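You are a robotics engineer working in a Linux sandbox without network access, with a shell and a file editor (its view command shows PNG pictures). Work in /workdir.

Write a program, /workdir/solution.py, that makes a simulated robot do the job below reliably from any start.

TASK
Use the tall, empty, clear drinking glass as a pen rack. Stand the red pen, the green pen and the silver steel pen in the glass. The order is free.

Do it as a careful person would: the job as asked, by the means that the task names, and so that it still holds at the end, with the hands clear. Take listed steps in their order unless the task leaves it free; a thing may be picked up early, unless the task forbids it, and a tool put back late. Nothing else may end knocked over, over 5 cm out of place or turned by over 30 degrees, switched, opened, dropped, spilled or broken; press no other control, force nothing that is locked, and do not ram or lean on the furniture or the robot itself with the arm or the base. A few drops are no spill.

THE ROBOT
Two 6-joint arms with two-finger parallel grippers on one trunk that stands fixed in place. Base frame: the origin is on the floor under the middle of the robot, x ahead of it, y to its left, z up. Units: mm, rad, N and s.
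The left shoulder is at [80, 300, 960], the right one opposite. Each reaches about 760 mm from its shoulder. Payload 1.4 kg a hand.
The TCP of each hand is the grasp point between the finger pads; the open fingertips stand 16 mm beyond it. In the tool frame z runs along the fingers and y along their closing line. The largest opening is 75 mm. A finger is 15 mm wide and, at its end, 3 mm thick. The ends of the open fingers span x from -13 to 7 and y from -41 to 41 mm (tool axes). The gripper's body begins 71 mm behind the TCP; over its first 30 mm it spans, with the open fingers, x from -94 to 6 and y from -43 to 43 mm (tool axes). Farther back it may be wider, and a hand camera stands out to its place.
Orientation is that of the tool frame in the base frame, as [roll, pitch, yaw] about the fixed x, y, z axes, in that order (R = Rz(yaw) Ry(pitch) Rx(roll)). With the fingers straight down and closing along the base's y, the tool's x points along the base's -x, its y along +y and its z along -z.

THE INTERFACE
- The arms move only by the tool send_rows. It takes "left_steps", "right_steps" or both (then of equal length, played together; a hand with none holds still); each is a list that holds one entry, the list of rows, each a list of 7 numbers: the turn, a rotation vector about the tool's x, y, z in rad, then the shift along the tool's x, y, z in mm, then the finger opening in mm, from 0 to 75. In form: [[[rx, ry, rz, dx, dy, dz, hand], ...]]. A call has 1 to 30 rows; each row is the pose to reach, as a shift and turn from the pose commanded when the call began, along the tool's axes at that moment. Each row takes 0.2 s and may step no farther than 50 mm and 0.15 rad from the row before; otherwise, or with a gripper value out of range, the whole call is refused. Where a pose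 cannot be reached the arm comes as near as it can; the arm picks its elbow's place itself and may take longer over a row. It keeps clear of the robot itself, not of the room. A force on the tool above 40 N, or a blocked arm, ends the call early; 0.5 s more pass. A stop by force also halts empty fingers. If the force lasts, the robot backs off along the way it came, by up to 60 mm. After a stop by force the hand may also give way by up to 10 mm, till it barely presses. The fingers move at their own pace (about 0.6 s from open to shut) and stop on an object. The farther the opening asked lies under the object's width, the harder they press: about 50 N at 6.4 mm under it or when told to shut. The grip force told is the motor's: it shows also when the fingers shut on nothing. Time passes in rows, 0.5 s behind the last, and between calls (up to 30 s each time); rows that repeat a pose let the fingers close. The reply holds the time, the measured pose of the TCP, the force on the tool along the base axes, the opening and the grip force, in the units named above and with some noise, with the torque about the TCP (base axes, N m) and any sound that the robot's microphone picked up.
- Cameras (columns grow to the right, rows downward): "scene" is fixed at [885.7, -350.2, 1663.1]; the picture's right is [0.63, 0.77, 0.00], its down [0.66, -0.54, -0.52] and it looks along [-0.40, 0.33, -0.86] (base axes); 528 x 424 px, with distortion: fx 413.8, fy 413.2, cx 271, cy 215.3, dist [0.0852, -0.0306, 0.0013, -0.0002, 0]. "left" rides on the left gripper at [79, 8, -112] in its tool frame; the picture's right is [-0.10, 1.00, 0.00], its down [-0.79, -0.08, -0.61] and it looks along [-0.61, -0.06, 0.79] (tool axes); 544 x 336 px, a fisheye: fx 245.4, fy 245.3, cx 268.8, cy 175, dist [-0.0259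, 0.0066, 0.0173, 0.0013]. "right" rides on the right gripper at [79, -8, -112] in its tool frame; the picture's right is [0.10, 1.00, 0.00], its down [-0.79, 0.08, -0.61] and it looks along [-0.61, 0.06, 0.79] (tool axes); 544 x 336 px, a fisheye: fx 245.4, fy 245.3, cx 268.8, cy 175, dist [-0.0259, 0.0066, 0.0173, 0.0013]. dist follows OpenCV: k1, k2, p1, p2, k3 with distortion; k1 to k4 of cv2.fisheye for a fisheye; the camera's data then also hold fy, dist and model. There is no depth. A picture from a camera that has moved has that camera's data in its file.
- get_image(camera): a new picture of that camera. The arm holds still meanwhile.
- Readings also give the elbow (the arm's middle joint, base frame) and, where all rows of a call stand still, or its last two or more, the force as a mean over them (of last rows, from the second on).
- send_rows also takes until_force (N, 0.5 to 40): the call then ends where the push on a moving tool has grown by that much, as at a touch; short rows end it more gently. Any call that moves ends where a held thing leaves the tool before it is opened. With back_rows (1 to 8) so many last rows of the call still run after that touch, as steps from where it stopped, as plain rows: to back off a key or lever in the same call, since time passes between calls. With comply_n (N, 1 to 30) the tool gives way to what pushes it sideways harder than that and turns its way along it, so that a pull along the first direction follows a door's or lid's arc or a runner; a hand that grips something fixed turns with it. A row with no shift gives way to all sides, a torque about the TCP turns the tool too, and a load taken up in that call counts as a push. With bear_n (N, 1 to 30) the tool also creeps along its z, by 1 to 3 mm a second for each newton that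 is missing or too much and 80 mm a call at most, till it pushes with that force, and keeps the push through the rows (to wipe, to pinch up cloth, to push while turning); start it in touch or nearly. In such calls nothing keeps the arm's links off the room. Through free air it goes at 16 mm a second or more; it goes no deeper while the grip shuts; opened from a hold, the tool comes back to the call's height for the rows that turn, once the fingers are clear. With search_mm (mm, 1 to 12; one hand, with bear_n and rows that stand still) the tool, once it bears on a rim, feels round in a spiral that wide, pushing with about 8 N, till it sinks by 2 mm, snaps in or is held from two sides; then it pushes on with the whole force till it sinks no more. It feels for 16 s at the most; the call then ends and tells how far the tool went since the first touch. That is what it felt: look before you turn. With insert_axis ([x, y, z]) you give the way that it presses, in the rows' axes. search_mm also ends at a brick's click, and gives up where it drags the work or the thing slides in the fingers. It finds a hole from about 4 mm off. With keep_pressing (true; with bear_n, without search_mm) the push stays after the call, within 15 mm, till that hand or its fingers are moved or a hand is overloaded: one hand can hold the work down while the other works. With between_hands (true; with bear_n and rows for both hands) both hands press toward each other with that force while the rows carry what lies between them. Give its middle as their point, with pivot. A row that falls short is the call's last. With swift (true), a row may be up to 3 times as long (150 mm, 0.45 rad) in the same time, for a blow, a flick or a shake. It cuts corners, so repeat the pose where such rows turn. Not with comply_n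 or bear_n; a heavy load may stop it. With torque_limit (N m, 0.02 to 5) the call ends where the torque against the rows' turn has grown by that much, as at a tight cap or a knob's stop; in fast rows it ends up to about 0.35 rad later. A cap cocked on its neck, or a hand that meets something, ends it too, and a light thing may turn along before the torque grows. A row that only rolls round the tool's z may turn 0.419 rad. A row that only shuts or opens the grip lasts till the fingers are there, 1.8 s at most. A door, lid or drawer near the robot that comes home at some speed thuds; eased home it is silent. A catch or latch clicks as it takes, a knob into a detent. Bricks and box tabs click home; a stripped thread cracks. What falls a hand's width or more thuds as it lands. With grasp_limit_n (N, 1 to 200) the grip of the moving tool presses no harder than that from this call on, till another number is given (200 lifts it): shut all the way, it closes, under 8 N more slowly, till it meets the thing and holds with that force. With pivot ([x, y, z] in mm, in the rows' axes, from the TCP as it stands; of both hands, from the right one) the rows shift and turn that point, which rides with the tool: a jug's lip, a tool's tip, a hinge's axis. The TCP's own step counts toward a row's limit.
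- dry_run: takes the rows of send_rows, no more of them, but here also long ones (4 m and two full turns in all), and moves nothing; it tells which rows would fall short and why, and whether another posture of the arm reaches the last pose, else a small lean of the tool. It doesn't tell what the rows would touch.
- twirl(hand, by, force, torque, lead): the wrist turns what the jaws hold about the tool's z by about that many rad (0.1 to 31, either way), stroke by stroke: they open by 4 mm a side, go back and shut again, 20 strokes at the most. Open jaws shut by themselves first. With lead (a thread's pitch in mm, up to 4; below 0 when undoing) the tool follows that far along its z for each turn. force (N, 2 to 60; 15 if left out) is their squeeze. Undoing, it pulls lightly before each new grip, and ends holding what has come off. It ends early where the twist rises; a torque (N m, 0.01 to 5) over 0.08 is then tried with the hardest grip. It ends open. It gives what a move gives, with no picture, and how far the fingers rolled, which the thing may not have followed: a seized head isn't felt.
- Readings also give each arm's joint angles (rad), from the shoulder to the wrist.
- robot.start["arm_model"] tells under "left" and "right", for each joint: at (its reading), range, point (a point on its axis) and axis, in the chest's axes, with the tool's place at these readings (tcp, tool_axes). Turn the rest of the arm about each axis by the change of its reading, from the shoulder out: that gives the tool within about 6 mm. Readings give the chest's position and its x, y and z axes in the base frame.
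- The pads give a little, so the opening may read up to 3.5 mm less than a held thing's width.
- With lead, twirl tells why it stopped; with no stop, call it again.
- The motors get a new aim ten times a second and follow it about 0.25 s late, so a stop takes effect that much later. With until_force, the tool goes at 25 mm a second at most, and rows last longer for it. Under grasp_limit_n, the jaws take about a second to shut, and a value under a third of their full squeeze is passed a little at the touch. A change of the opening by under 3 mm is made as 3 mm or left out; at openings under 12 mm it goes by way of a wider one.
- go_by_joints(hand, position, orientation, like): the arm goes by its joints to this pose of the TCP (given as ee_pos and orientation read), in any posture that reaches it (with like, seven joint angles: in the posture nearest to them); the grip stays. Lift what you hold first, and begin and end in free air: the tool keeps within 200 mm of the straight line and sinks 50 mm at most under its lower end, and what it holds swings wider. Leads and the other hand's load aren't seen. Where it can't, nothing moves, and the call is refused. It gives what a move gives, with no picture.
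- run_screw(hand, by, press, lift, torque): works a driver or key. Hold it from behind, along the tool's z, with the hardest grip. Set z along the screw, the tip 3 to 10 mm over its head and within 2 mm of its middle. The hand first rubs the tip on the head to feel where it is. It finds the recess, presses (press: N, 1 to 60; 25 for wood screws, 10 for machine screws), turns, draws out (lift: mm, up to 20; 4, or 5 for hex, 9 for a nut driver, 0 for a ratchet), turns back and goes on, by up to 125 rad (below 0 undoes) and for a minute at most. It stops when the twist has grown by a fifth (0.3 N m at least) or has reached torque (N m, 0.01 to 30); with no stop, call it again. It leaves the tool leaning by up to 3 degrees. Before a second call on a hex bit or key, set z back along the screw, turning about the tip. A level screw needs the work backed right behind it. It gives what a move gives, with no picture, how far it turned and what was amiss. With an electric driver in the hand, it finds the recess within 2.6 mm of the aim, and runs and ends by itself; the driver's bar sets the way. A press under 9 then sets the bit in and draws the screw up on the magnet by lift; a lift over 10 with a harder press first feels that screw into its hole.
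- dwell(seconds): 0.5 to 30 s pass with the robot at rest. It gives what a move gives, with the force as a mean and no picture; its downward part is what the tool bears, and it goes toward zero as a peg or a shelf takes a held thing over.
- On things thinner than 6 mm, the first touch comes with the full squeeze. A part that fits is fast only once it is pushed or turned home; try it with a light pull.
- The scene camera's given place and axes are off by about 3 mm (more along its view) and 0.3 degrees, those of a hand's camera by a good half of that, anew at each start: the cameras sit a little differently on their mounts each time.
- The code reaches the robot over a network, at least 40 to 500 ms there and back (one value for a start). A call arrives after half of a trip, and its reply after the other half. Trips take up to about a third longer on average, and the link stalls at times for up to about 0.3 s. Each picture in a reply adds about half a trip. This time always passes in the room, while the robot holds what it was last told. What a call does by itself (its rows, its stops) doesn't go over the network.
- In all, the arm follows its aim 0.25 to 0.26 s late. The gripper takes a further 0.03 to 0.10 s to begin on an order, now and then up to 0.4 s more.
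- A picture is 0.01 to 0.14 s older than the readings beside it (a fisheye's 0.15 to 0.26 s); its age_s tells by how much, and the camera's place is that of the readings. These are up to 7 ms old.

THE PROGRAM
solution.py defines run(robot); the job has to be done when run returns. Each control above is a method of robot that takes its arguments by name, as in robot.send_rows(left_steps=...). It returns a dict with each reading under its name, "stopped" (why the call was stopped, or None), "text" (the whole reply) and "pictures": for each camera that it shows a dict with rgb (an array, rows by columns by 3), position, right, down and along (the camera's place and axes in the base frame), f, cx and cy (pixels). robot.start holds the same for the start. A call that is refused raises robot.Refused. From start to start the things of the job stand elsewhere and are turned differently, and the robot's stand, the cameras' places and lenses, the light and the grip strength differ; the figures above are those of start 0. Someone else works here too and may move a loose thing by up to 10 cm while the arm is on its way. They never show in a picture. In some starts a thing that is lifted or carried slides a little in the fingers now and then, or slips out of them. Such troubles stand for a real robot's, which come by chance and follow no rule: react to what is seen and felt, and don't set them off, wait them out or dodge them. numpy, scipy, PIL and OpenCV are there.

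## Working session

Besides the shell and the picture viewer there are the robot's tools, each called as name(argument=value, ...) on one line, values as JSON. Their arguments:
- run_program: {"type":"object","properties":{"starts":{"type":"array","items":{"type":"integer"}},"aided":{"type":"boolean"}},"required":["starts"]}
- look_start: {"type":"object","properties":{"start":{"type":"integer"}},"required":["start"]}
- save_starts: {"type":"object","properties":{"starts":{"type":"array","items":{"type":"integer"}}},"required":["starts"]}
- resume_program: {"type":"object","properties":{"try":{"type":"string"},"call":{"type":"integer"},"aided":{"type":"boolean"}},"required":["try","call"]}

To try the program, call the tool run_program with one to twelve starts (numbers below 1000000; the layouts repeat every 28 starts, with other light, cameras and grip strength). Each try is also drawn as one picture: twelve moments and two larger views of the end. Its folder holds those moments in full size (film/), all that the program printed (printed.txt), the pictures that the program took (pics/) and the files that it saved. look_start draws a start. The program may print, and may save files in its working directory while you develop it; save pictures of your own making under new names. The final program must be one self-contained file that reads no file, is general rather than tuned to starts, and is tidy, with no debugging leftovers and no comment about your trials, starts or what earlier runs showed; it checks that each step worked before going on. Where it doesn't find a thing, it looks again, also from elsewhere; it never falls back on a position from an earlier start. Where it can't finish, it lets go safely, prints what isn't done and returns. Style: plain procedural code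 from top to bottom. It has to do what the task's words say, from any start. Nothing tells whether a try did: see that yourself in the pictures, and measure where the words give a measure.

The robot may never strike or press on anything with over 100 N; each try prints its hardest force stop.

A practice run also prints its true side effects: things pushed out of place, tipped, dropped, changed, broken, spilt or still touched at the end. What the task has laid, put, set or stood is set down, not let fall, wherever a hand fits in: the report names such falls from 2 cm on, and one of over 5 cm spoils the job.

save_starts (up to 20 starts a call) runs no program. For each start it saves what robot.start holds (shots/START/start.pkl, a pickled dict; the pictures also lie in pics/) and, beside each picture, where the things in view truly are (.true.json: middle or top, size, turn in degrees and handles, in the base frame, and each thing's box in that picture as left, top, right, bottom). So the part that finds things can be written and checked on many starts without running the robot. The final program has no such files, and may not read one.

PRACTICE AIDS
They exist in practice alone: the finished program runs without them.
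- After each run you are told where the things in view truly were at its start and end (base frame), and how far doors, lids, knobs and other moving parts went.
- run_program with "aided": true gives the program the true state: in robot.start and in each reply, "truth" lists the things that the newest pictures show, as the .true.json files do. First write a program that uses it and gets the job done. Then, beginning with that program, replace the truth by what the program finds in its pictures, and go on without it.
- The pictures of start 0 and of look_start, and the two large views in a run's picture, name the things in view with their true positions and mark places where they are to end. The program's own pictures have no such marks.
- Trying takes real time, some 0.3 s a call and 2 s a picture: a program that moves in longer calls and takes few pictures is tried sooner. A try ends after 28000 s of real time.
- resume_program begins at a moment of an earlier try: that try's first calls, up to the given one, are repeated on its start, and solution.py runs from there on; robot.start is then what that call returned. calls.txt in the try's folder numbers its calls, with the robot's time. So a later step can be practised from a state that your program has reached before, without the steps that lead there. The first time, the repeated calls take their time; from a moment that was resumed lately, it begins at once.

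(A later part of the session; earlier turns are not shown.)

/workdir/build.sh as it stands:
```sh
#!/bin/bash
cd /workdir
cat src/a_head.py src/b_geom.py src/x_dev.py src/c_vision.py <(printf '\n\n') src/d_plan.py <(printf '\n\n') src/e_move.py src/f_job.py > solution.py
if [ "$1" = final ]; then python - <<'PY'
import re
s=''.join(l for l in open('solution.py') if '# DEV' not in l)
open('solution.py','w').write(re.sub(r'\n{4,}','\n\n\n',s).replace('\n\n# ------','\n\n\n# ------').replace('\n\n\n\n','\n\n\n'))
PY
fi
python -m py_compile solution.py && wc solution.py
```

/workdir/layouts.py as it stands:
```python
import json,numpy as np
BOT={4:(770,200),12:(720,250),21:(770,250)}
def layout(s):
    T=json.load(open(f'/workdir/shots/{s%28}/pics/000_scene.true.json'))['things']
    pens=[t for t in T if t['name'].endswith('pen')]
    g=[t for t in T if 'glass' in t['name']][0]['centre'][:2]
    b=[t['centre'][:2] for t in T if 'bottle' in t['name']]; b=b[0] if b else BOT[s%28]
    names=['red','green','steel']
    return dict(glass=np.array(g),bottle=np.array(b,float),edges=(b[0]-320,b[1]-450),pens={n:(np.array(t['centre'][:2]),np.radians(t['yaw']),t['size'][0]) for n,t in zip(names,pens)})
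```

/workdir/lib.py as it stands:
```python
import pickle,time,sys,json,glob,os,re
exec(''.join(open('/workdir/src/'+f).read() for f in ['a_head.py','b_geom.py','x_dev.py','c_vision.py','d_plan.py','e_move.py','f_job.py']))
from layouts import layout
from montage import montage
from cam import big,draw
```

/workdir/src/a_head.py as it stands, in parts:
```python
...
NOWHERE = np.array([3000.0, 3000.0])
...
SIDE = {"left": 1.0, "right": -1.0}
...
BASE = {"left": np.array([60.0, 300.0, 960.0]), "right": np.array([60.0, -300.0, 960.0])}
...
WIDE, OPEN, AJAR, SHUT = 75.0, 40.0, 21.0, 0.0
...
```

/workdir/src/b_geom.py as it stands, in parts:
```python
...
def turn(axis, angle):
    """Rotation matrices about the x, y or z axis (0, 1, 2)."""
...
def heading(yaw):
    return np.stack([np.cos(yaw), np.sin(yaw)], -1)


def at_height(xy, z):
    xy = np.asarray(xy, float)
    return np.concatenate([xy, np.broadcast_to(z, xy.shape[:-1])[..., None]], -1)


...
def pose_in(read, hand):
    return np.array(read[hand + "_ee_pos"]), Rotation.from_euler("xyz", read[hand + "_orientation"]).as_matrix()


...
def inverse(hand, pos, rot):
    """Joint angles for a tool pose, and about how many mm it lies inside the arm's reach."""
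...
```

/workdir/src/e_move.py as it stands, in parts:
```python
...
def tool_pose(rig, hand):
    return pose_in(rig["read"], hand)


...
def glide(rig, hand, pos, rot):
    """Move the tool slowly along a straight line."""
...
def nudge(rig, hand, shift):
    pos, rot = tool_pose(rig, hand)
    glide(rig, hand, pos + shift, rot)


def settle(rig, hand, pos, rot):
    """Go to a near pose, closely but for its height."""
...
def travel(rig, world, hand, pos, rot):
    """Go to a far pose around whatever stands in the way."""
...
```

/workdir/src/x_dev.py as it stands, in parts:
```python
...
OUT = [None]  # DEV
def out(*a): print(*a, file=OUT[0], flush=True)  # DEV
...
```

```bash
cd /workdir; export OMP_NUM_THREADS=1; python - <<'E'
from lib import *
L=pickle.load(open('runs/014_start161/log.pkl','rb'))
for i,e in enumerate(L):
    if e['tag'].startswith(('above','bottom')) and e['camera']=='scene':
        r=e['read']; q,room=inverse('left',*pose_in(r,'left'))
        print(i,e['tag'],r['left_ee_pos'],r['left_joint angles'],q,round(float(room)))
E
sed -n '367,402p;462,502p' runs/014_start161/dev.txt | sed -e "s/('pen'[^)]*)//g; s/array//g; s/  */ /g" | cut -c1-230; grep -n blocked runs/014_start161/calls.txt | head; sed -n 1,5p runs/014_start161/calls.txt
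```

```text
14 above steel [753.6, 137.7, 1057.1] [0.218, 0.918, 0.0, 0.831, -0.028, 1.539, 0.056] [-0.22  0.92  0.83 -0.03  0.03 -0.06] 22
16 above steel [767.3, 136.8, 982.7] [0.202, 1.134, 0.0, 0.579, 0.161, 1.492, 0.115] [-0.2   1.14  0.58  0.16  0.08 -0.11] 7
24 above steel [753.9, 137.8, 1052.5] [0.22, 0.92, 0.0, 0.841, -0.037, 1.539, 0.051] [-0.22  0.92  0.84 -0.03  0.03 -0.05] 23
26 above steel [762.1, 129.2, 991.4] [0.237, 1.052, 0.0, 0.738, 0.038, 1.564, 0.003] [-0.24  1.05  0.74  0.04  0.01 -0.  ] 16
30 above steel [755.0, 137.7, 1042.9] [0.218, 0.955, 0.0, 0.775, 0.04, 1.541, 0.061] [-0.22  0.95  0.77  0.04  0.03 -0.06] 18
32 above steel [763.6, 130.2, 1005.4] [0.237, 1.058, 0.0, 0.681, 0.08, 1.573, 0.007] [-0.24  1.06  0.68  0.08 -0.   -0.01] 12
40 above steel [752.8, 137.2, 1056.8] [0.22, 0.913, 0.0, 0.843, -0.035, 1.539, 0.049] [-0.22  0.91  0.84 -0.04  0.03 -0.05] 23
42 above steel [769.9, 141.5, 991.3] [0.192, 1.117, 0.0, 0.606, 0.122, 1.482, 0.115] [-0.19  1.12  0.6   0.13  0.09 -0.12] 8
50 above steel [753.2, 138.0, 1056.4] [0.22, 0.915, 0.0, 0.838, -0.03, 1.539, 0.052] [-0.22  0.91  0.84 -0.03  0.03 -0.05] 23
52 above steel [769.5, 134.9, 999.9] [0.218, 1.077, 0.0, 0.688, 0.033, 1.534, 0.052] [-0.22  1.08  0.69  0.03  0.04 -0.05] 13
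54 bottom steel [773.2, 130.3, 876.5] [0.223, 1.227, 0.0, 0.894, -0.326, 1.538, 0.052] [-0.22  1.23  0.9  -0.33  0.03 -0.05] 28
66 above red [743.9, 109.7, 1044.7] [0.309, 0.939, 0.0, 0.794, 0.042, 1.682, -0.187] [-0.31  0.94  0.79  0.04 -0.11  0.19] 20
68 above red [755.5, 103.5, 1019.6] [0.312, 0.998, 0.0, 0.822, -0.086, 1.684, -0.187] [-0.31  1.    0.82 -0.08 -0.12  0.19] 22
70 bottom red [772.5, 115.2, 881.3] [0.284, 1.236, 0.0, 0.932, -0.449, 1.656, -0.188] [-0.28  1.24  0.93 -0.45 -0.09  0.19] 31
88 above green [750.4, 152.0, 1064.0] [0.229, 0.876, 0.0, 0.887, -0.044, 1.698, 0.213] [-0.23  0.88  0.88 -0.04 -0.13 -0.21] 27
90 above green [762.8, 141.0, 1010.5] [0.248, 1.028, 0.0, 0.733, 0.049, 1.719, 0.157] [-0.25  1.03  0.73  0.05 -0.15 -0.16] 16
92 bottom green [771.1, 122.0, 883.3] [0.276, 1.216, 0.0, 0.909, -0.354, 1.749, 0.159] [-0.28  1.22  0.91 -0.35 -0.18 -0.16] 29
-- lifted
 pic 39 scene ('drink', [775, 114, 838], 12, 0) ('steel', [485, 211, 824], 87, 3)
 glass 0.45 [0. 0.] 0.45
-- above steel
 [-0.72 0.69] 11.91 15.82
 l t 328.8 30 [ 233.9 -106.8 239.5] [-3.1 -0.6 11.3] at [722.5, 143.4, 1085.1] F [-8.5, 1.5, -1.9] open 8.8 50.2 
 l t 329.8 2 [ 27.2 -6. -19.6] [-3.1 0.1 15.4] at [749.7, 138.0, 1069.6] F [-2.6, 1.1, 1.3] open 8.8 50.3 
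 l t 330.8 2 [ 3.1 -0.1 -15.4] [ 0. -0.7 2.6] at [752.8, 137.2, 1056.8] F [-1.2, 0.6, 2.2] open 8.8 50.1 
 pic 40 scene ('drink', [775, 114, 838], 12, 0) ('steel', [751, 128, 1045], 160, 103)
 glass 0.48 [0. 0.] 0.48
 pic 41 right ('drink', [775, 114, 838], 12, 0) ('steel', [751, 128, 1045], 160, 103)
 held [0.71 0.58] [-10.5 3. 28.5] [7.31 3.37 0.46]
 centre [-5.84 -0.53 61.27] 8.66
 l t 333.3 6 [ 16.3 5.4 -61. ] [ 0.8 -1.1 -4.5] at [769.9, 141.5, 991.3] F [-9.8, 1.1, -0.5] open 8.8 50.0 
 pic 42 scene ('drink', [775, 114, 838], 12, 0) ('steel', [763, 129, 994], 131, 97)
 glass 0.5 [0. 0.] 0.5
 pic 43 right ('drink', [775, 114, 838], 12, 0) ('steel', [761, 130, 984], 127, 96)
 held [0.56 0.72] [ 0. -1.5 15. ] [2.76 0.07 0.22]
 centre [ 0.08 -1.58 10.3 ] 2.42
-- bottom steel
 l t 335.1 2 [ 0. 0. -20.] [-1.6 0. 1.7] at [768.3, 141.5, 973.0] F [-8.5, 1.8, -0.6] open 8.8 50.0 
 l t 336.1 2 [ 1.1 1.1 -20. ] [ 0.8 -0.5 3.9] at [770.2, 142.1, 956.9] F [-4.7, -0.1, 1.0] open 8.8 50.1 
 l t 337.1 2 [ 0. 0. -20.] [ 0.9 0.4 -0.5] at [771.1, 142.5, 936.4] F [1.3, -0.7, 2.1] open 8.8 50.3 
 l t 338.0 2 [ 0. 0. -20.] [-0.1 -0.2 -0.1] at [771.0, 142.3, 916.3] F [1.2, 0.6, 1.9] open 8.8 49.3 
 l t 339.0 2 [ 0. 0. -20.] [-0.1 0.1 0.1] at [770.9, 142.4, 896.4] F [-5.1, 0.7, 2.6] open 8.8 49.7 
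 l t 339.8 1 [-0. 0. -6.] [ 0.4 -0.5 -0.5] at [771.3, 141.9, 889.9] F [-5.8, 0.3, 1.1] open 8.8 50.4 
 l t 340.6 1 [ 0. -0. -6.] [ 0. 0. -0.1] at [771.3, 141.9, 883.8] F [-2.0, 0.4, 2.4] open 8.8 50.1 
 l t 341.3 1 [-0. 0. -6.] [0.8 0.1 1.3] at [772.1, 142.0, 879.1] F [0.9, 0.0, 1.7] open 8.8 50.4 
 l t 342.1 1 [-0. 0. -6.] [ 0.9 -0.7 4.9] at [773.0, 141.3, 878.0] F [-6.2, 1.4, 2.8] open 8.8 50.0 
 l t 342.9 1 [-2.2 0.1 -6. ] [1.8 0.3 5.8] at [772.6, 141.7, 877.8] F [-0.5, -0.5, 2.4] open 8.8 49.9 
 l t 343.9 2 [-0. -0. 12.] [ -0.1 0. -11.7] at [772.5, 141.7, 878.1] F [2.2, -1.0, -0.6] open 8.8 50.1 
 height 28.29 11.91
Once more: the steel pen is held up in the glass
 l t 344.9 2 [ 0. -0. 20.] [ -3. 0.8 -18.6] at [769.5, 142.5, 879.5] F [2.7, -0.2, -1.5] open 8.8 49.7 
 l t 349.0 15 [-13.5 2.4 168.6] [-1.3 1.6 1.1] at [754.7, 146.5, 1049.2] F [1.1, -1.6, 0.8] open 8.8 50.2 stopped in row 15 (left hand): the arm was blocked; the commanded pose is now the measured one 
Starting afresh: the left hand was stopped: stopped in row 15 (left hand): the arm was blocked; the commanded pose is now the measured one
-- lifted
 pic 49 scene ('drink', [775, 114, 838], 12, 0) ('steel', [484, 207, 823], -92, 6)
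 glass 0.45 [0. 0.] 0.45
-- above steel
 [-0.72 0.69] 12.28 16.26
 l t 417.4 30 [ 236.4 -105.4 240.2] [-2.8 0.1 11.5] at [722.8, 144.0, 1085.0] F [-10.2, 1.4, -2.3] open 11.2 50.0 
 l t 418.3 2 [ 27.2 -6.1 -19.7] [-2.7 -0.7 15.5] at [750.1, 137.2, 1069.3] F [-8.2, 2.7, -2.3] open 11.2 50.3 
 l t 419.3 2 [ 2.7 0.7 -15.5] [0.4 0.1 2.6] at [753.2, 138.0, 1056.4] F [2.5, -0.4, 2.7] open 11.2 49.9 
 pic 50 scene ('drink', [775, 114, 838], 12, 0) ('steel', [751, 128, 1042], -22, 103)
 glass 0.48 [0. 0.] 0.48
 pic 51 right ('drink', [775, 114, 838], 12, 0) ('steel', [751, 128, 1042], -22, 103)
 held [0.57 0.6 ] [-13.5 4.5 25.5] [ 4.11 -1.04 0.48]
 centre [-8.83 1.46 58.19] 4.58
 l t 421.8 5 [ 15. -2.7 -57.6] [ 1.3 -0.4 1.1] at [769.5, 134.9, 999.9] F [5.6, -0.6, 2.5] open 11.2 49.7 
 pic 52 scene ('drink', [775, 114, 838], 12, 0) ('steel', [762, 125, 982], -27, 98)
 glass 0.45 [0. 0.] 0.45
 pic 53 right ('drink', [775, 114, 838], 12, 0) ('steel', [762, 125, 982], -27, 98)
 held [0.47 0.71] [-3. 4.5 -1.5] [0. 0. 0.]
 centre [-1.37 4.15 -0.36] 0.24
-- bottom steel
 l t 423.6 2 [ 1. -2.9 -20. ] [-0.2 -0.2 -0.4] at [770.3, 131.8, 979.5] F [0.1, 1.2, 3.1] open 11.2 50.2 
 l t 424.6 2 [ 0. -0. -20.] [ 0.3 -0.7 2.4] at [770.6, 131.1, 961.9] F [5.6, -0.5, 1.2] open 11.2 50.2 
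 l t 425.6 2 [ 0. 0. -20.] [ 0.3 2.8 -2.4] at [770.9, 133.9, 939.5] F [4.1, -1.4, 0.8] open 11.2 50.7 
 l t 426.6 2 [ 0.3 -2.4 -20. ] [ 0.8 -0.5 1.4] at [772.0, 131.0, 920.9] F [-1.8, -0.6, 1.2] open 11.2 50.3 
 l t 427.4 1 [ -0. 0. -10.4] [-0.7 -0.5 -0.5] at [771.3, 130.5, 910.0] F [0.7, -0.4, 1.4] open 11.2 50.0 
 l t 428.2 1 [ 0. 0. -6.] [ 0.4 0.1 -1.8] at [771.7, 130.6, 902.2] F [-1.6, 0.8, 1.7] open 11.2 49.7 
 l t 428.9 1 [ 0. 0. -6.] [ 0.3 -0.2 1. ] at [772.0, 130.4, 897.2] F [7.2, -1.3, -0.9] open 11.2 50.1 
 l t 429.7 1 [ 0. 0. -6.] [ 0.4 -0. 0.3] at [772.4, 130.4, 891.5] F [-2.7, 0.2, 2.1] open 11.2 49.9 
 l t 430.5 1 [ 0. -0. -6.] [ 0.2 -0.2 0. ] at [772.6, 130.2, 885.5] F [-6.1, 1.5, 2.0] open 11.2 50.4 
 l t 431.3 1 [ 0. -0. -6.] [-0.1 0.1 0.4] at [772.5, 130.3, 879.9] F [7.4, -0.9, -0.5] open 11.2 49.3 
 l t 432.1 1 [-0. 0. -6.] [ 0.7 -0. 2.6] at [773.2, 130.3, 876.5] F [-2.5, 1.3, 0.6] open 11.2 50.0 
 height 7.24 12.28
 pic 54 scene ('drink', [775, 114, 838], 12, 0) ('steel', [768, 123, 861], -26, 98)
 glass 0.24 [ 0. -1.5] 0.24
-- release steel
 l t 433.7 2 [ 0. -0. 0.] [ 0.5 -0.2 0.6] at [773.7, 130.1, 877.1] F [-2.7, 0.7, 2.0] open 21.3 0.1 
 l t 434.7 2 [-0. 0. 20.] [ -0.6 0.6 -19.6] at [773.1, 130.7, 877.5] F [0.4, -0.2, -2.4] open 21.3 0.0 
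 l t 436.4 6 [ 0.6 -0.6 64.6] [-1.7 0.7 -8.2] at [772.0, 130.8, 933.9] F [-0.7, 0.1, -2.7] open 21.3 0.0 
 l t 437.2 1 [ 1.7 -0.7 8.2] [-0.4 -0.1 -1.2] at [773.3, 130.0, 940.9] F [0.3, 0.1, -2.9] open 21.3 0.1 
 l t 443.3 27 [-463.3 270. 19.1] [ 4.1 -4. 5.3] at [314.1, 396.0, 965.3] F [5.1, 0.1, 1.6] open 21.3 0.0 
-- confirm steel
1 1.6 s dwell
2 4.0 s send_rows
3 6.0 s send_rows
4 6.1 s get_image
5 12.7 s send_rows
```

```bash
cd /workdir; cat > src/t_stretch.py <<'E'


def run(robot):
    rig = {"robot": robot, "read": robot.start, "grip": dict.fromkeys(SIDE, OPEN), "held": dict.fromkeys(SIDE)}
    world = {"glass": NOWHERE, "bottle": NOWHERE, "corner": NOWHERE, "standing": {}}
    OUT[0] = open('dev.txt', 'w')
    hand = 'right'
    def watch(n=7):
        zs = []
        for _ in range(n):
            rig['read'] = robot.dwell(seconds=0.5)
            p = tool_pose(rig, hand)[0]
            zs.append((round(rig['read']['clock'], 1), round(p[0]), round(p[2])))
        out('   watch', zs, 'room', inverse(hand, *tool_pose(rig, hand))[1])
    def pose(room, z):
        rot = turn(2, 0.15) @ turn(1, 1.83)
        for r in np.arange(800, 500, -0.5):
            p = at_height(BASE[hand][:2] + r * heading(0.15), z)
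            if inverse(hand, p, rot)[1] > room:
                return p, rot
    for room in (35, 25, 18, 13, 9):
        try:
            out('== room', room)
            travel(rig, world, hand, *pose(120, 1080))
            travel(rig, world, hand, *pose(room + 8, 1055)); watch(3)
            settle(rig, hand, *pose(room + 8, 1055)); watch(3)
            glide(rig, hand, *pose(room, 990)); watch()
            glide(rig, hand, *pose(room, 990)); watch()
            nudge(rig, hand, np.array([2.5, 5, -2])); watch()
            nudge(rig, hand, np.array([-2, 0, 5.])); watch()
            nudge(rig, hand, np.array([0, 0, -100.])); watch(3)
            nudge(rig, hand, np.array([-10, 0, 160.])); watch()
        except Setback as e:
            out('setback', e); watch()
E
cat src/a_head.py src/b_geom.py src/x_dev.py src/d_plan.py src/e_move.py src/t_stretch.py > solution.py; python -m py_compile solution.py
```

```text
(no output)
```

run_program(starts=[161], aided=true)

```text
start 161: the program ran to its end; ended at 313 s after 265 calls; force stops 0; side effects: none; picture: runs/015_start161/film.png
truly, at the start (base frame, mm): pen middle [569.0, 335.0, 785.0], turned 175.0 degrees; drinking glass middle [775.0, 114.0, 838.0], turned 12.0 degrees; pen middle [587.0, -73.0, 785.0], turned 20.0 degrees; steel pen middle [560.0, 172.0, 785.0], turned -29.0 degrees
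truly, at the end (base frame, mm): pen middle [569.0, 335.0, 785.0], turned 175.0 degrees; drinking glass middle [775.0, 114.0, 838.0], turned 12.0 degrees; pen middle [587.0, -73.0, 785.0], turned 20.0 degrees; steel pen middle [560.0, 172.0, 785.0], turned -29.0 degrees; lid middle [770.0, 250.0, 990.0], turned -90.0 degrees
```

```bash
cd /workdir; ./build.sh; sed -e "s/array//g; s/  */ /g; s/open.*//" runs/015_start161/dev.txt | cut -c1-230
```

```text
 1299  8647 64965 solution.py
== room 35
 r t 4.0 16 [223.3 85.2 194.5] [ 1.8 -1.3 -7.1] at [622.9, -216.5, 1072.9] F [7.5, 0.3, 2.5] 
 r t 5.7 5 [ 99.6 16.6 -17.9] [-3.8 -0.9 14.4] at [718.7, -200.8, 1069.4] F [-9.0, -2.4, -3.0] 
 watch [(6.8, 719, 1070), (7.8, 719, 1070), (8.9, 719, 1070)] room 45.0750528222066
 r t 9.9 2 [ 3.7 0.7 -14.6] [ 0.4 0.7 -0.5] at [722.9, -199.2, 1054.5] F [-4.5, -0.2, 0.7] 
 watch [(11.0, 723, 1055), (12.1, 723, 1055), (13.2, 723, 1055)] room 42.73851354448209
 r t 15.2 7 [ 32.2 4. -64.7] [-2.1 0.9 -2.5] at [753.0, -194.0, 987.5] F [-9.9, -1.6, -0.8] 
 watch [(16.3, 753, 988), (17.3, 753, 988), (18.4, 753, 988), (19.5, 753, 988), (20.5, 753, 988), (21.6, 753, 988), (22.7, 753, 988)] room 35.393075372299904
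 r t 23.5 1 [ 1.8 -1.1 1.6] [0.8 0. 1.5] at [755.9, -194.9, 991.5] F [-14.7, -2.5, -1.5] 
 watch [(24.5, 756, 992), (25.6, 756, 992), (26.7, 756, 992), (27.8, 756, 992), (28.8, 756, 992), (29.9, 756, 992), (31.0, 756, 992)] room 34.60049477544027
 r t 31.7 1 [ 2.5 5. -2. ] [ 1. -1.8 -0.5] at [759.6, -191.2, 989.4] F [-10.0, -1.4, -1.4] 
 watch [(32.8, 760, 990), (33.9, 760, 990), (35.0, 760, 990), (36.0, 760, 990), (37.1, 760, 990), (38.1, 760, 990), (39.2, 760, 990)] room 32.01354331732608
 r t 40.0 1 [-2. -0. 5.] [ 1.5 0.3 -4.7] at [759.2, -190.4, 990.1] F [1.1, 0.1, 0.2] 
 watch [(41.1, 759, 990), (42.1, 759, 990), (43.2, 759, 990), (44.3, 759, 990), (45.3, 759, 990), (46.4, 759, 990), (47.5, 759, 990)] room 32.07187337629085
 r t 49.9 9 [ 0. 0. -100.] [-0.1 0.3 10.5] at [758.9, -189.7, 900.4] F [-7.2, -2.2, 3.6] 
 watch [(50.9, 759, 900), (52.0, 759, 900), (53.1, 759, 900)] room 49.51156198839044
 r t 56.4 14 [-10. -0. 160.] [ 2.1 -1. -23.7] at [750.8, -190.7, 1036.4] F [-1.2, -0.9, -1.4] 
 watch [(57.5, 751, 1036), (58.6, 751, 1037), (59.6, 751, 1037), (60.7, 751, 1037), (61.8, 751, 1037), (62.9, 751, 1037), (63.9, 751, 1038)] room 21.219267476419077
== room 25
 r t 66.0 7 [-129.5 -24.6 42.5] [0.1 2.3 4.1] at [621.2, -212.9, 1084.1] F [8.2, 1.7, 2.7] 
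 r t 67.9 6 [112.2 14.7 -29.1] [-3.4 0.5 13.8] at [730.0, -197.7, 1068.8] F [-9.5, -1.3, -2.6] 
 watch [(69.0, 730, 1069), (70.1, 730, 1069), (71.1, 730, 1069)] room 35.105384614857996
 r t 72.1 2 [ 3.3 -0.3 -14. ] [ 1. 0.9 -0.9] at [734.4, -197.3, 1054.1] F [-7.6, 0.0, -1.9] 
 watch [(73.2, 734, 1054), (74.3, 734, 1054), (75.3, 734, 1054)] room 32.13640557567817
 r t 77.2 6 [ 31. 4.1 -64.2] [-2.6 -0.8 -3.4] at [762.9, -194.2, 986.6] F [-16.1, -1.4, -1.7] 
 watch [(78.3, 763, 987), (79.3, 763, 988), (80.4, 763, 988), (81.5, 763, 988), (82.6, 763, 988), (83.7, 763, 988), (84.7, 763, 988)] room 25.94533588606339
 r t 85.5 1 [2.1 1.2 2.3] [ 1.2 -0.2 3.8] at [766.7, -193.6, 993.8] F [5.3, 0.8, 1.7] 
 watch [(86.6, 767, 993), (87.7, 767, 993), (88.7, 767, 993), (89.8, 767, 993), (90.8, 767, 993), (91.9, 767, 993), (93.0, 767, 993)] room 24.472048211767458
 r t 93.8 1 [ 2.5 5. -2. ] [ 0.1 -2.1 -1. ] at [769.3, -190.8, 989.9] F [-12.0, -2.6, -1.6] 
 watch [(94.8, 769, 990), (95.9, 769, 990), (97.0, 769, 990), (98.0, 769, 990), (99.1, 769, 990), (100.2, 769, 990), (101.2, 769, 990)] room 22.617461450157407
 r t 102.0 1 [-2. 0. 5.] [ 1.4 -0.1 -5.9] at [768.8, -190.6, 989.4] F [-0.4, 0.5, -0.9] 
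 watch [(103.1, 769, 989), (104.2, 769, 989), (105.2, 769, 989), (106.3, 769, 989), (107.4, 769, 989), (108.5, 769, 990), (109.5, 769, 990)] room 22.26619621178355
 r t 111.9 9 [ -0. -0. -100.] [ 0.4 0.5 11.5] at [769.2, -189.8, 901.0] F [0.0, -0.8, 2.2] 
 watch [(113.0, 769, 901), (114.0, 769, 901), (115.1, 769, 901)] room 39.24707324758316
 r t 118.5 14 [-10. 0. 160.] [ 1.6 -0.4 -20.4] at [760.7, -190.2, 1040.2] F [-2.8, -0.6, -2.9] 
 watch [(119.5, 761, 1040), (120.6, 761, 1040), (121.7, 761, 1040), (122.8, 761, 1040), (123.8, 761, 1041), (124.9, 761, 1041), (126.0, 761, 1041)] room 11.737785265464538
== room 18
 r t 128.1 7 [-139.6 -25.1 39.2] [1. 2.5 1.9] at [622.1, -212.7, 1081.9] F [6.6, 1.9, 2.8] 
 r t 129.9 6 [118.7 15.6 -26.9] [-4. 0.1 12.7] at [736.8, -197.0, 1067.7] F [-10.8, -0.4, -3.5] 
 watch [(131.0, 737, 1068), (132.1, 737, 1068), (133.2, 737, 1068)] room 28.46472927342461
 r t 134.2 2 [ 3.9 -0. -12.9] [ 0.2 -0.4 -0.6] at [741.0, -197.5, 1054.4] F [-9.1, -1.7, -1.8] 
 watch [(135.2, 741, 1054), (136.3, 741, 1055), (137.4, 741, 1055)] room 26.767251876112482
 r t 139.2 6 [ 31.3 5.3 -64.6] [-1.2 -0.4 -2.3] at [771.2, -192.7, 987.7] F [-13.3, -1.6, -1.6] 
 watch [(140.2, 771, 988), (141.3, 771, 988), (142.4, 771, 988), (143.4, 771, 988), (144.5, 771, 988), (145.6, 771, 988), (146.6, 772, 988)] room 17.693582459017193
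 r t 147.4 1 [0.9 0.6 1.8] [ 0.8 -0.3 1.3] at [773.2, -192.6, 991.3] F [-15.2, -2.5, -1.9] 
 watch [(148.5, 773, 992), (149.6, 773, 992), (150.6, 773, 992), (151.7, 773, 992), (152.8, 773, 992), (153.8, 773, 992), (154.9, 773, 992)] room 17.35232075824763
 r t 155.7 1 [ 2.5 5. -2. ] [-0.1 -1.8 -0.3] at [775.8, -189.5, 989.3] F [-9.5, -2.2, -0.9] 
 watch [(156.8, 776, 990), (157.8, 776, 990), (158.9, 776, 990), (160.0, 776, 990), (161.0, 776, 990), (162.1, 776, 990), (163.2, 776, 990)] room 15.770368072232998
 r t 163.9 1 [-2. -0. 5.] [ 1.4 -0.1 -5.3] at [775.4, -189.1, 989.5] F [-4.4, -0.4, -2.9] 
 watch [(165.0, 775, 989), (166.1, 775, 989), (167.2, 775, 989), (168.3, 775, 989), (169.4, 775, 990), (170.4, 775, 990), (171.5, 776, 990)] room 15.307787730245423
 r t 173.9 9 [ 0. -0. -100.] [ 0.1 0.7 11.6] at [775.6, -188.0, 901.2] F [0.6, 0.4, 1.4] 
 watch [(175.0, 776, 901), (176.0, 776, 901), (177.1, 776, 901)] room 32.037452731286635
 r t 180.5 14 [-11. -0.2 159.6] [ 0.5 -1. -7.3] at [765.0, -189.1, 1053.1] F [-8.5, -2.4, -3.0] 
 watch [(181.6, 765, 1053), (182.6, 765, 1053), (183.7, 765, 1053), (184.8, 765, 1053), (185.8, 765, 1053), (186.9, 765, 1053), (188.0, 765, 1054)] room 5.544089485511108
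== room 13
 r t 190.2 7 [-143.9 -26.3 26.5] [ 2.6 2.2 -8.9] at [623.7, -213.0, 1071.1] F [9.0, 1.5, 0.8] 
 r t 192.2 6 [122.5 16.7 -16.1] [-4.9 0.2 12.3] at [741.3, -196.1, 1067.3] F [-14.0, -1.3, -3.0] 
 watch [(193.2, 742, 1067), (194.3, 742, 1067), (195.4, 742, 1067)] room 23.72765733937871
 r t 196.4 2 [ 4.5 -0.5 -12.2] [0.9 0.7 0. ] at [747.1, -195.6, 1055.0] F [-6.8, -0.7, -1.3] 
 watch [(197.4, 747, 1055), (198.5, 747, 1055), (199.6, 747, 1055)] room 20.431482183621426
 r t 201.4 6 [ 30.2 4.2 -65.1] [-1.2 -1. -0.9] at [776.2, -192.6, 989.1] F [0.1, -0.1, 0.1] 
 watch [(202.4, 776, 989), (203.5, 776, 989), (204.6, 776, 989), (205.6, 776, 989), (206.7, 776, 989), (207.8, 776, 989), (208.8, 776, 989)] room 13.926997955103275
 r t 209.8 1 [1. 1. 1.1] [ 0.1 -0.3 1.8] at [777.5, -191.9, 991.8] F [1.9, 1.4, 0.9] 
 watch [(210.9, 778, 991), (212.0, 778, 991), (213.0, 778, 991), (214.1, 778, 991), (215.2, 778, 991), (216.2, 778, 991), (217.3, 778, 991)] room 12.982406674634547
 r t 218.1 1 [ 2.5 5. -2. ] [ 0. -2.2 -0.1] at [780.3, -189.0, 989.1] F [-10.8, -1.7, -1.9] 
 watch [(219.2, 780, 989), (220.2, 780, 989), (221.3, 780, 989), (222.4, 780, 989), (223.4, 780, 989), (224.5, 780, 990), (225.6, 780, 990)] room 11.294795029398642
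 r t 226.4 1 [-2. 0. 5.] [ 1. 0.6 -5. ] at [779.4, -188.1, 989.5] F [-9.6, -2.7, -1.5] 
 watch [(227.4, 780, 990), (228.5, 780, 990), (229.6, 780, 990), (230.7, 780, 990), (231.7, 780, 990), (232.8, 780, 990), (233.8, 780, 990)] room 10.567144936411125
 r t 236.2 9 [ 0. -0. -100.] [0.4 1.1 9.5] at [780.0, -186.8, 899.4] F [-8.7, -2.1, 3.5] 
 watch [(237.3, 780, 899), (238.4, 780, 898), (239.4, 780, 899)] room 27.626913634320374
 r t 242.8 14 [-14.3 -0.7 158.1] [ 2.5 -0.4 -17. ] at [767.9, -188.4, 1039.8] F [0.9, -1.3, -0.6] 
 watch [(243.9, 768, 1040), (245.0, 768, 1040), (246.0, 768, 1040), (247.1, 768, 1040), (248.2, 768, 1040), (249.2, 768, 1040), (250.3, 768, 1040)] room 4.388969992048942
== room 9
 r t 252.6 8 [-146.7 -27.1 39.7] [-0.6 2.3 -0.6] at [620.5, -212.9, 1079.4] F [7.8, 0.9, 1.7] 
 r t 254.7 7 [130.2 17.3 -24.4] [-2.7 -0.4 13.7] at [748.0, -196.0, 1068.7] F [-15.8, -1.0, -3.9] 
 watch [(255.8, 748, 1069), (256.9, 748, 1069), (257.9, 748, 1069)] room 17.5985203776915
 r t 259.1 2 [ 2.6 0.5 -14.1] [-0.5 -0.1 1.1] at [750.2, -195.7, 1056.1] F [-15.1, -1.7, -3.1] 
 watch [(260.2, 751, 1055), (261.2, 751, 1055), (262.3, 751, 1055)] room 17.22174672468691
 r t 264.3 6 [ 31.1 4.8 -64.7] [-0.9 -0.3 -3.3] at [780.9, -191.2, 986.7] F [-16.7, -1.0, -1.2] 
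 watch [(265.4, 781, 987), (266.4, 781, 987), (267.5, 781, 987), (268.6, 781, 987), (269.6, 781, 987), (270.7, 781, 987), (271.8, 782, 987)] room 8.506731142888157
 r t 272.6 1 [ 0.2 -0. 2.7] [ 0.8 -0.3 -0.6] at [782.6, -191.2, 989.4] F [-9.3, -0.7, -0.4] 
 watch [(273.6, 783, 990), (274.7, 783, 990), (275.8, 783, 990), (276.9, 783, 990), (277.9, 783, 990), (279.0, 783, 990), (280.1, 783, 990)] room 8.781876968955032
 r t 280.8 1 [ 2.5 5. -2. ] [ 0.5 -3. 4.7] at [785.7, -189.2, 992.4] F [-10.7, -2.5, -1.1] 
 watch [(281.9, 786, 992), (283.0, 786, 992), (284.1, 786, 992), (285.2, 786, 992), (286.2, 786, 992), (287.3, 786, 992), (288.4, 786, 992)] room 6.4521830684063275
 r t 289.2 1 [-2. 0. 5.] [ 0.6 0.1 -6.7] at [784.4, -188.6, 990.8] F [5.9, 0.5, 0.9] 
 watch [(290.2, 784, 990), (291.3, 784, 990), (292.4, 784, 990), (293.4, 784, 990), (294.5, 784, 990), (295.6, 784, 990), (296.6, 784, 990)] room 6.510696687433608
 r t 299.0 9 [ -0. 0. -100.] [ 0.7 1.2 10. ] at [785.1, -187.0, 900.5] F [-6.6, -0.6, 2.0] 
 watch [(300.1, 785, 901), (301.2, 785, 900), (302.2, 785, 900)] room 22.538086431207375
 r t 305.6 14 [-18.9 -1.4 156.2] [ 1.9 -0.7 -26.2] at [768.1, -189.5, 1030.4] F [-1.5, -0.4, -2.8] 
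 watch [(306.7, 768, 1030), (307.8, 768, 1030), (308.8, 768, 1031), (309.9, 768, 1031), (311.0, 768, 1031), (312.0, 768, 1031), (313.1, 768, 1032)] room 5.832897831371213
```

```bash
cd /workdir; sed -i "s/hand = 'right'/hand = 'left'/; s/0\.15/-0.5/g; s/(35, 25, 18, 13, 9)/(40, 30, 22, 16, 10)/" src/t_stretch.py
cat src/a_head.py src/b_geom.py src/x_dev.py src/d_plan.py src/e_move.py src/t_stretch.py > solution.py; python -m py_compile solution.py
```

```text
(no output)
```

run_program(starts=[161], aided=true)

```text
start 161: the program ran to its end; ended at 264 s after 221 calls; force stops 0; side effects: none; picture: runs/016_start161/film.png
truly, at the start (base frame, mm): pen middle [569.0, 335.0, 785.0], turned 175.0 degrees; drinking glass middle [775.0, 114.0, 838.0], turned 12.0 degrees; pen middle [587.0, -73.0, 785.0], turned 20.0 degrees; steel pen middle [560.0, 172.0, 785.0], turned -29.0 degrees
truly, at the end (base frame, mm): pen middle [569.0, 335.0, 785.0], turned 175.0 degrees; drinking glass middle [775.0, 114.0, 838.0], turned 12.0 degrees; pen middle [587.0, -73.0, 785.0], turned 20.0 degrees; steel pen middle [560.0, 172.0, 785.0], turned -29.0 degrees; lid middle [770.0, 250.0, 990.0], turned -90.0 degrees; water bottle middle [770.0, 250.0, 886.0], turned -90.0 degrees
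```

```bash
cd /workdir; ./build.sh; sed -e "s/array//g; s/  */ /g; s/open 40.0//" runs/016_start161/dev.txt | cut -c1-200
```

```text
 1299  8647 64965 solution.py
== room 40
 l t 6.7 30 [ 265.2 -540.7 205.5] [-3.7 1.1 -2.6] at [532.6, 40.9, 1100.7] F [-4.6, 2.3, -1.5]  0.0 
 l t 7.7 2 [ 21.7 -11.8 -23.3] [-4.4 1. -3. ] at [553.6, 28.9, 1077.0] F [-4.9, 2.7, 0.0]  0.0 
 l t 9.3 5 [ 89.6 -47.5 -22. ] [ 1.8 -1.3 8.6] at [645.0, -19.9, 1063.6] F [-11.9, 6.4, -3.2]  0.0 
 watch [(10.4, 645, 1064), (11.5, 645, 1064), (12.5, 645, 1064)] room 45.861231703692
 l t 13.3 1 [-2.1 1. -9.4] [ 1.5 -0.7 5.3] at [644.7, -19.3, 1060.3] F [5.4, -3.3, 3.3]  0.0 
 watch [(14.4, 645, 1059), (15.5, 645, 1059), (16.5, 645, 1058)] room 47.866417750348035
 l t 18.5 7 [ 27.5 -15.3 -68.5] [-3. 1.1 -5.2] at [669.1, -33.3, 984.8] F [-1.4, -0.3, 1.2]  0.0 
 watch [(19.6, 669, 985), (20.7, 669, 985), (21.7, 669, 985), (22.8, 669, 985), (23.9, 669, 985), (24.9, 669, 985), (26.0, 669, 985)] room 41.323887584491274
 l t 26.8 1 [ 2.7 -1.2 5.2] [-0.1 -0.5 0. ] at [672.0, -34.9, 990.0] F [1.4, -1.2, 1.8]  0.0 
 watch [(27.9, 672, 990), (28.9, 672, 990), (30.0, 672, 990), (31.1, 672, 990), (32.1, 672, 990), (33.2, 672, 990), (34.3, 672, 990)] room 40.32302925743426
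 l t 35.1 1 [ 2.5 5. -2. ] [ 0.9 -0.1 2.9] at [675.8, -29.7, 990.8] F [-0.7, 1.0, 1.3]  0.0 
 watch [(36.1, 676, 991), (37.2, 676, 991), (38.3, 676, 991), (39.3, 676, 990), (40.4, 676, 990), (41.5, 676, 990), (42.5, 676, 990)] room 40.39406235809673
 l t 43.3 1 [-2. -0. 5.] [ 1.5 -0.2 -4.8] at [675.5, -29.5, 990.5] F [2.4, -1.4, 0.3]  0.1 
 watch [(44.4, 676, 990), (45.5, 676, 990), (46.5, 676, 990), (47.6, 675, 990), (48.7, 675, 990), (49.7, 675, 990), (50.8, 675, 990)] room 41.04088241861331
 l t 53.2 9 [ 0. 0. -100.] [-0.1 -0.1 9.7] at [675.2, -29.4, 899.8] F [0.5, -0.8, 2.3]  0.0 
 watch [(54.2, 675, 900), (55.3, 675, 900), (56.4, 675, 900)] room 59.05726402659167
 l t 59.8 14 [-10. 0. 160.] [ 2.5 0.4 -24.8] at [667.6, -28.9, 1034.7] F [-6.8, 4.5, -3.5]  0.0 
 watch [(60.9, 668, 1035), (62.0, 668, 1035), (63.1, 668, 1035), (64.1, 668, 1036), (65.2, 668, 1036), (66.3, 668, 1036), (67.3, 668, 1036)] room 28.47140106225993
== room 30
 l t 69.4 7 [-109.7 57.5 43.8] [-0.1 -0.4 8.4] at [557.9, 27.5, 1088.4] F [6.7, -3.7, 3.8]  0.1 
 l t 71.3 6 [ 94.9 -51.4 -33.4] [-3.1 1. 7.8] at [649.7, -22.9, 1062.8] F [-10.5, 5.6, -3.2]  0.0 
 watch [(72.4, 650, 1063), (73.4, 650, 1063), (74.5, 650, 1063)] room 40.71976831998421
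 l t 75.4 1 [ 3.1 -0.9 -8.1] [-0.7 -0.5 0.1] at [652.1, -24.4, 1055.1] F [-12.5, 6.0, -3.2]  0.0 
 watch [(76.5, 653, 1056), (77.5, 653, 1056), (78.6, 653, 1056)] room 38.32003031271154
 l t 80.6 7 [ 28.6 -14.7 -66.1] [-2.8 0.5 -4.7] at [678.5, -38.9, 985.3] F [-8.5, 3.7, -0.3]  0.1 
 watch [(81.7, 679, 985), (82.7, 679, 985), (83.8, 679, 986), (84.9, 679, 986), (85.9, 679, 986), (87.0, 679, 986), (88.1, 679, 986)] room 31.565437672354676
 l t 88.9 1 [ 2.4 -0.8 4.3] [-0. -0.3 0.5] at [681.3, -39.7, 990.5] F [-6.6, 3.1, -1.2]  0.1 
 watch [(89.9, 681, 991), (91.0, 681, 991), (92.1, 682, 991), (93.1, 682, 991), (94.2, 682, 991), (95.3, 682, 991), (96.3, 682, 991)] room 29.980805004476906
 l t 97.2 1 [ 2.5 5. -2. ] [ 1.2 -0.5 3.9] at [685.4, -35.0, 992.7] F [3.4, -2.8, 1.4]  0.1 
 watch [(98.3, 685, 992), (99.4, 685, 992), (100.4, 685, 992), (101.5, 686, 992), (102.6, 686, 992), (103.6, 685, 992), (104.7, 685, 992)] room 29.703848141194896
 l t 105.5 1 [-2. 0. 5.] [ 1.9 -0.1 -4.8] at [685.2, -34.8, 992.4] F [-2.3, 2.1, -1.3]  0.0 
 watch [(106.6, 685, 992), (107.6, 685, 992), (108.7, 685, 992), (109.8, 685, 992), (110.8, 685, 992), (111.9, 685, 992), (113.0, 685, 992)] room 29.670594776541748
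 l t 115.4 9 [ 0. 0. -100.] [ 0.9 -0.3 10. ] at [686.1, -35.2, 902.3] F [0.9, -2.1, 1.8]  0.1 
 watch [(116.4, 686, 902), (117.5, 686, 902), (118.6, 686, 902)] room 46.77624196438882
 l t 121.9 14 [-10. 0. 160.] [ 3.5 0.9 -32.5] at [679.5, -34.2, 1029.5] F [1.9, -0.2, -2.2]  0.0 
 watch [(123.0, 679, 1030), (124.1, 679, 1030), (125.1, 679, 1030), (126.2, 679, 1031), (127.3, 679, 1031), (128.3, 679, 1031), (129.4, 679, 1031)] room 17.079811616415782
== room 22
 l t 131.5 7 [-121.1 62.5 48.6] [-3.7 -0.3 4.3] at [554.3, 27.6, 1084.3] F [3.0, 0.3, -0.8]  0.0 
 l t 133.4 6 [106.4 -55.8 -29.3] [-2.6 -2.3 26.6] at [658.1, -30.5, 1081.6] F [-7.4, 3.4, -1.1]  0.1 
 watch [(134.5, 658, 1082), (135.5, 658, 1082), (136.6, 658, 1082)] room 27.990695689042184
 l t 137.8 3 [ 2.4 2.2 -27.1] [ 0.6 1. -0.7] at [661.3, -27.2, 1054.3] F [-0.8, -0.3, 1.2]  0.0 
 watch [(138.8, 661, 1054), (139.9, 661, 1054), (141.0, 661, 1054)] room 29.5505457671581
 l t 142.9 6 [ 27.4 -16.4 -63.9] [-2.5 1.1 -7.8] at [686.3, -42.4, 982.2] F [2.4, -1.3, 0.6]  0.1 
 watch [(143.9, 687, 982), (145.0, 687, 982), (146.1, 687, 982), (147.2, 687, 982), (148.2, 687, 982), (149.3, 687, 982), (150.4, 687, 982)] room 23.38205041662536
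 l t 151.3 1 [ 1.9 -1.3 7.6] [-0.3 0. -1.7] at [688.5, -43.5, 988.3] F [3.1, -1.4, 0.7]  0.1 
 watch [(152.4, 689, 988), (153.5, 689, 988), (154.6, 689, 988), (155.6, 689, 988), (156.7, 689, 988), (157.8, 689, 988), (158.8, 689, 988)] room 21.92045167159381
 l t 159.6 1 [ 2.5 5. -2. ] [-0.4 -2. 3. ] at [691.1, -40.0, 989.3] F [-6.1, 2.3, -0.3]  0.1 
 watch [(160.7, 691, 989), (161.7, 691, 989), (162.8, 691, 989), (163.9, 691, 989), (164.9, 691, 989), (166.0, 691, 989), (167.1, 692, 989)] room 22.200968372110992
 l t 168.0 1 [-2. 0. 5.] [ 1.3 -0.1 -4.8] at [690.9, -39.6, 989.4] F [5.2, -2.2, 1.7]  0.1 
 watch [(169.1, 691, 989), (170.2, 691, 989), (171.2, 691, 989), (172.3, 691, 989), (173.4, 691, 989), (174.4, 691, 989), (175.5, 691, 989)] room 22.494797939719547
 l t 177.9 9 [ 0. 0. -100.] [ 0.1 -0.3 10.3] at [691.3, -39.9, 899.5] F [-0.4, 0.0, 1.4]  0.2 
 watch [(179.0, 691, 899), (180.0, 691, 899), (181.1, 691, 899)] room 39.445911120399956
 l t 184.5 14 [-10. 0. 160.] [ 5.4 -0. -36.5] at [686.7, -39.8, 1022.6] F [9.7, -4.4, -1.2]  0.1 
 watch [(185.5, 686, 1034), (186.6, 686, 1034), (187.7, 686, 1034), (188.8, 686, 1034), (189.8, 686, 1034), (190.9, 686, 1034), (191.9, 686, 1035)] room 9.460172504203854
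== room 16
 l t 194.0 7 [-128.2 67.6 45.4] [-3.8 0.8 5.1] at [554.2, 28.7, 1085.1] F [3.7, -1.2, 0.8]  0.1 
 l t 195.9 6 [112.2 -60. -30.1] [-2.4 -0.8 19.8] at [664.0, -32.1, 1074.8] F [-4.8, 2.1, -0.8]  0.1 
 watch [(197.0, 664, 1078), (198.0, 664, 1078), (199.1, 664, 1077)] room 21.909707154208377
 l t 200.1 2 [ 1.9 0.8 -22.3] [-0.6 0.2 -3.6] at [665.8, -31.1, 1051.4] F [1.3, -1.4, 2.1]  0.0 
 watch [(201.2, 666, 1051), (202.2, 666, 1051), (203.3, 666, 1051)] room 25.119288129254244
 l t 205.1 6 [ 28.2 -15.5 -60.9] [-2.3 0.9 -7.9] at [691.8, -45.5, 982.1] F [-14.3, 7.6, -2.2]  0.0 
 watch [(206.2, 692, 982), (207.2, 692, 982), (208.3, 692, 982), (209.4, 692, 983), (210.4, 692, 983), (211.5, 692, 983), (212.6, 692, 983)] room 16.88330373884412
 l t 213.4 1 [ 1.8 -1.2 7.4] [ 0.4 -0.1 -1. ] at [694.5, -46.5, 989.0] F [-9.2, 4.8, -0.2]  0.1 
 watch [(214.4, 694, 989), (215.5, 695, 989), (216.6, 695, 989), (217.7, 695, 989), (218.7, 695, 989), (219.8, 695, 990), (220.9, 695, 990)] room 14.757784616657943
 l t 221.6 1 [ 2.5 5. -2. ] [ 0.6 -1.5 4.7] at [697.9, -43.0, 992.2] F [-3.7, 1.9, 0.6]  0.0 
 watch [(222.7, 698, 992), (223.8, 698, 992), (224.8, 698, 992), (225.9, 698, 992), (227.0, 698, 992), (228.1, 698, 992), (229.1, 698, 992)] room 15.16410089279833
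 l t 229.9 1 [-2. -0. 5.] [ 1.7 0.3 -5. ] at [697.8, -42.4, 991.8] F [2.8, -2.3, 1.0]  0.0 
 watch [(231.0, 698, 992), (232.0, 698, 992), (233.1, 698, 992), (234.2, 698, 992), (235.2, 698, 992), (236.3, 698, 991), (237.4, 698, 991)] room 15.872258452863605
 l t 239.8 9 [ -0. -0. -100.] [ 0.3 -0.9 11.2] at [698.2, -43.0, 902.6] F [-2.6, 0.1, 2.3]  0.0 
 watch [(240.8, 698, 902), (241.9, 698, 902), (243.0, 698, 902)] room 32.387791184142486
 l t 246.4 14 [-11.5 0.8 159.3] [ 1.7 2. -7.1] at [688.5, -39.9, 1054.4] F [10.8, -5.0, 3.9]  0.1 
 watch [(247.4, 689, 1054), (248.5, 689, 1054), (249.6, 688, 1054), (250.6, 688, 1054), (251.7, 688, 1054), (252.8, 689, 1054), (253.8, 689, 1054)] room 6.555065460357412
== room 10
 l t 256.4 7 [-131. 68.1 26.5] [ -3.6 1.2 -25.2] at [554.4, 29.1, 1054.8] F [-5.7, 3.2, -3.4]  0.0 stopped in row 7 (left hand): the arm was blocked; the commanded pose is now the measured one 
setback the left hand was stopped: stopped in row 7 (left hand): the arm was blocked; the commanded pose is now the measured one
 watch [(257.5, 556, 1061), (258.6, 556, 1061), (259.6, 556, 1062), (260.7, 556, 1062), (261.8, 556, 1062), (262.9, 556, 1062), (263.9, 557, 1062)] room 123.1572544930491
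```

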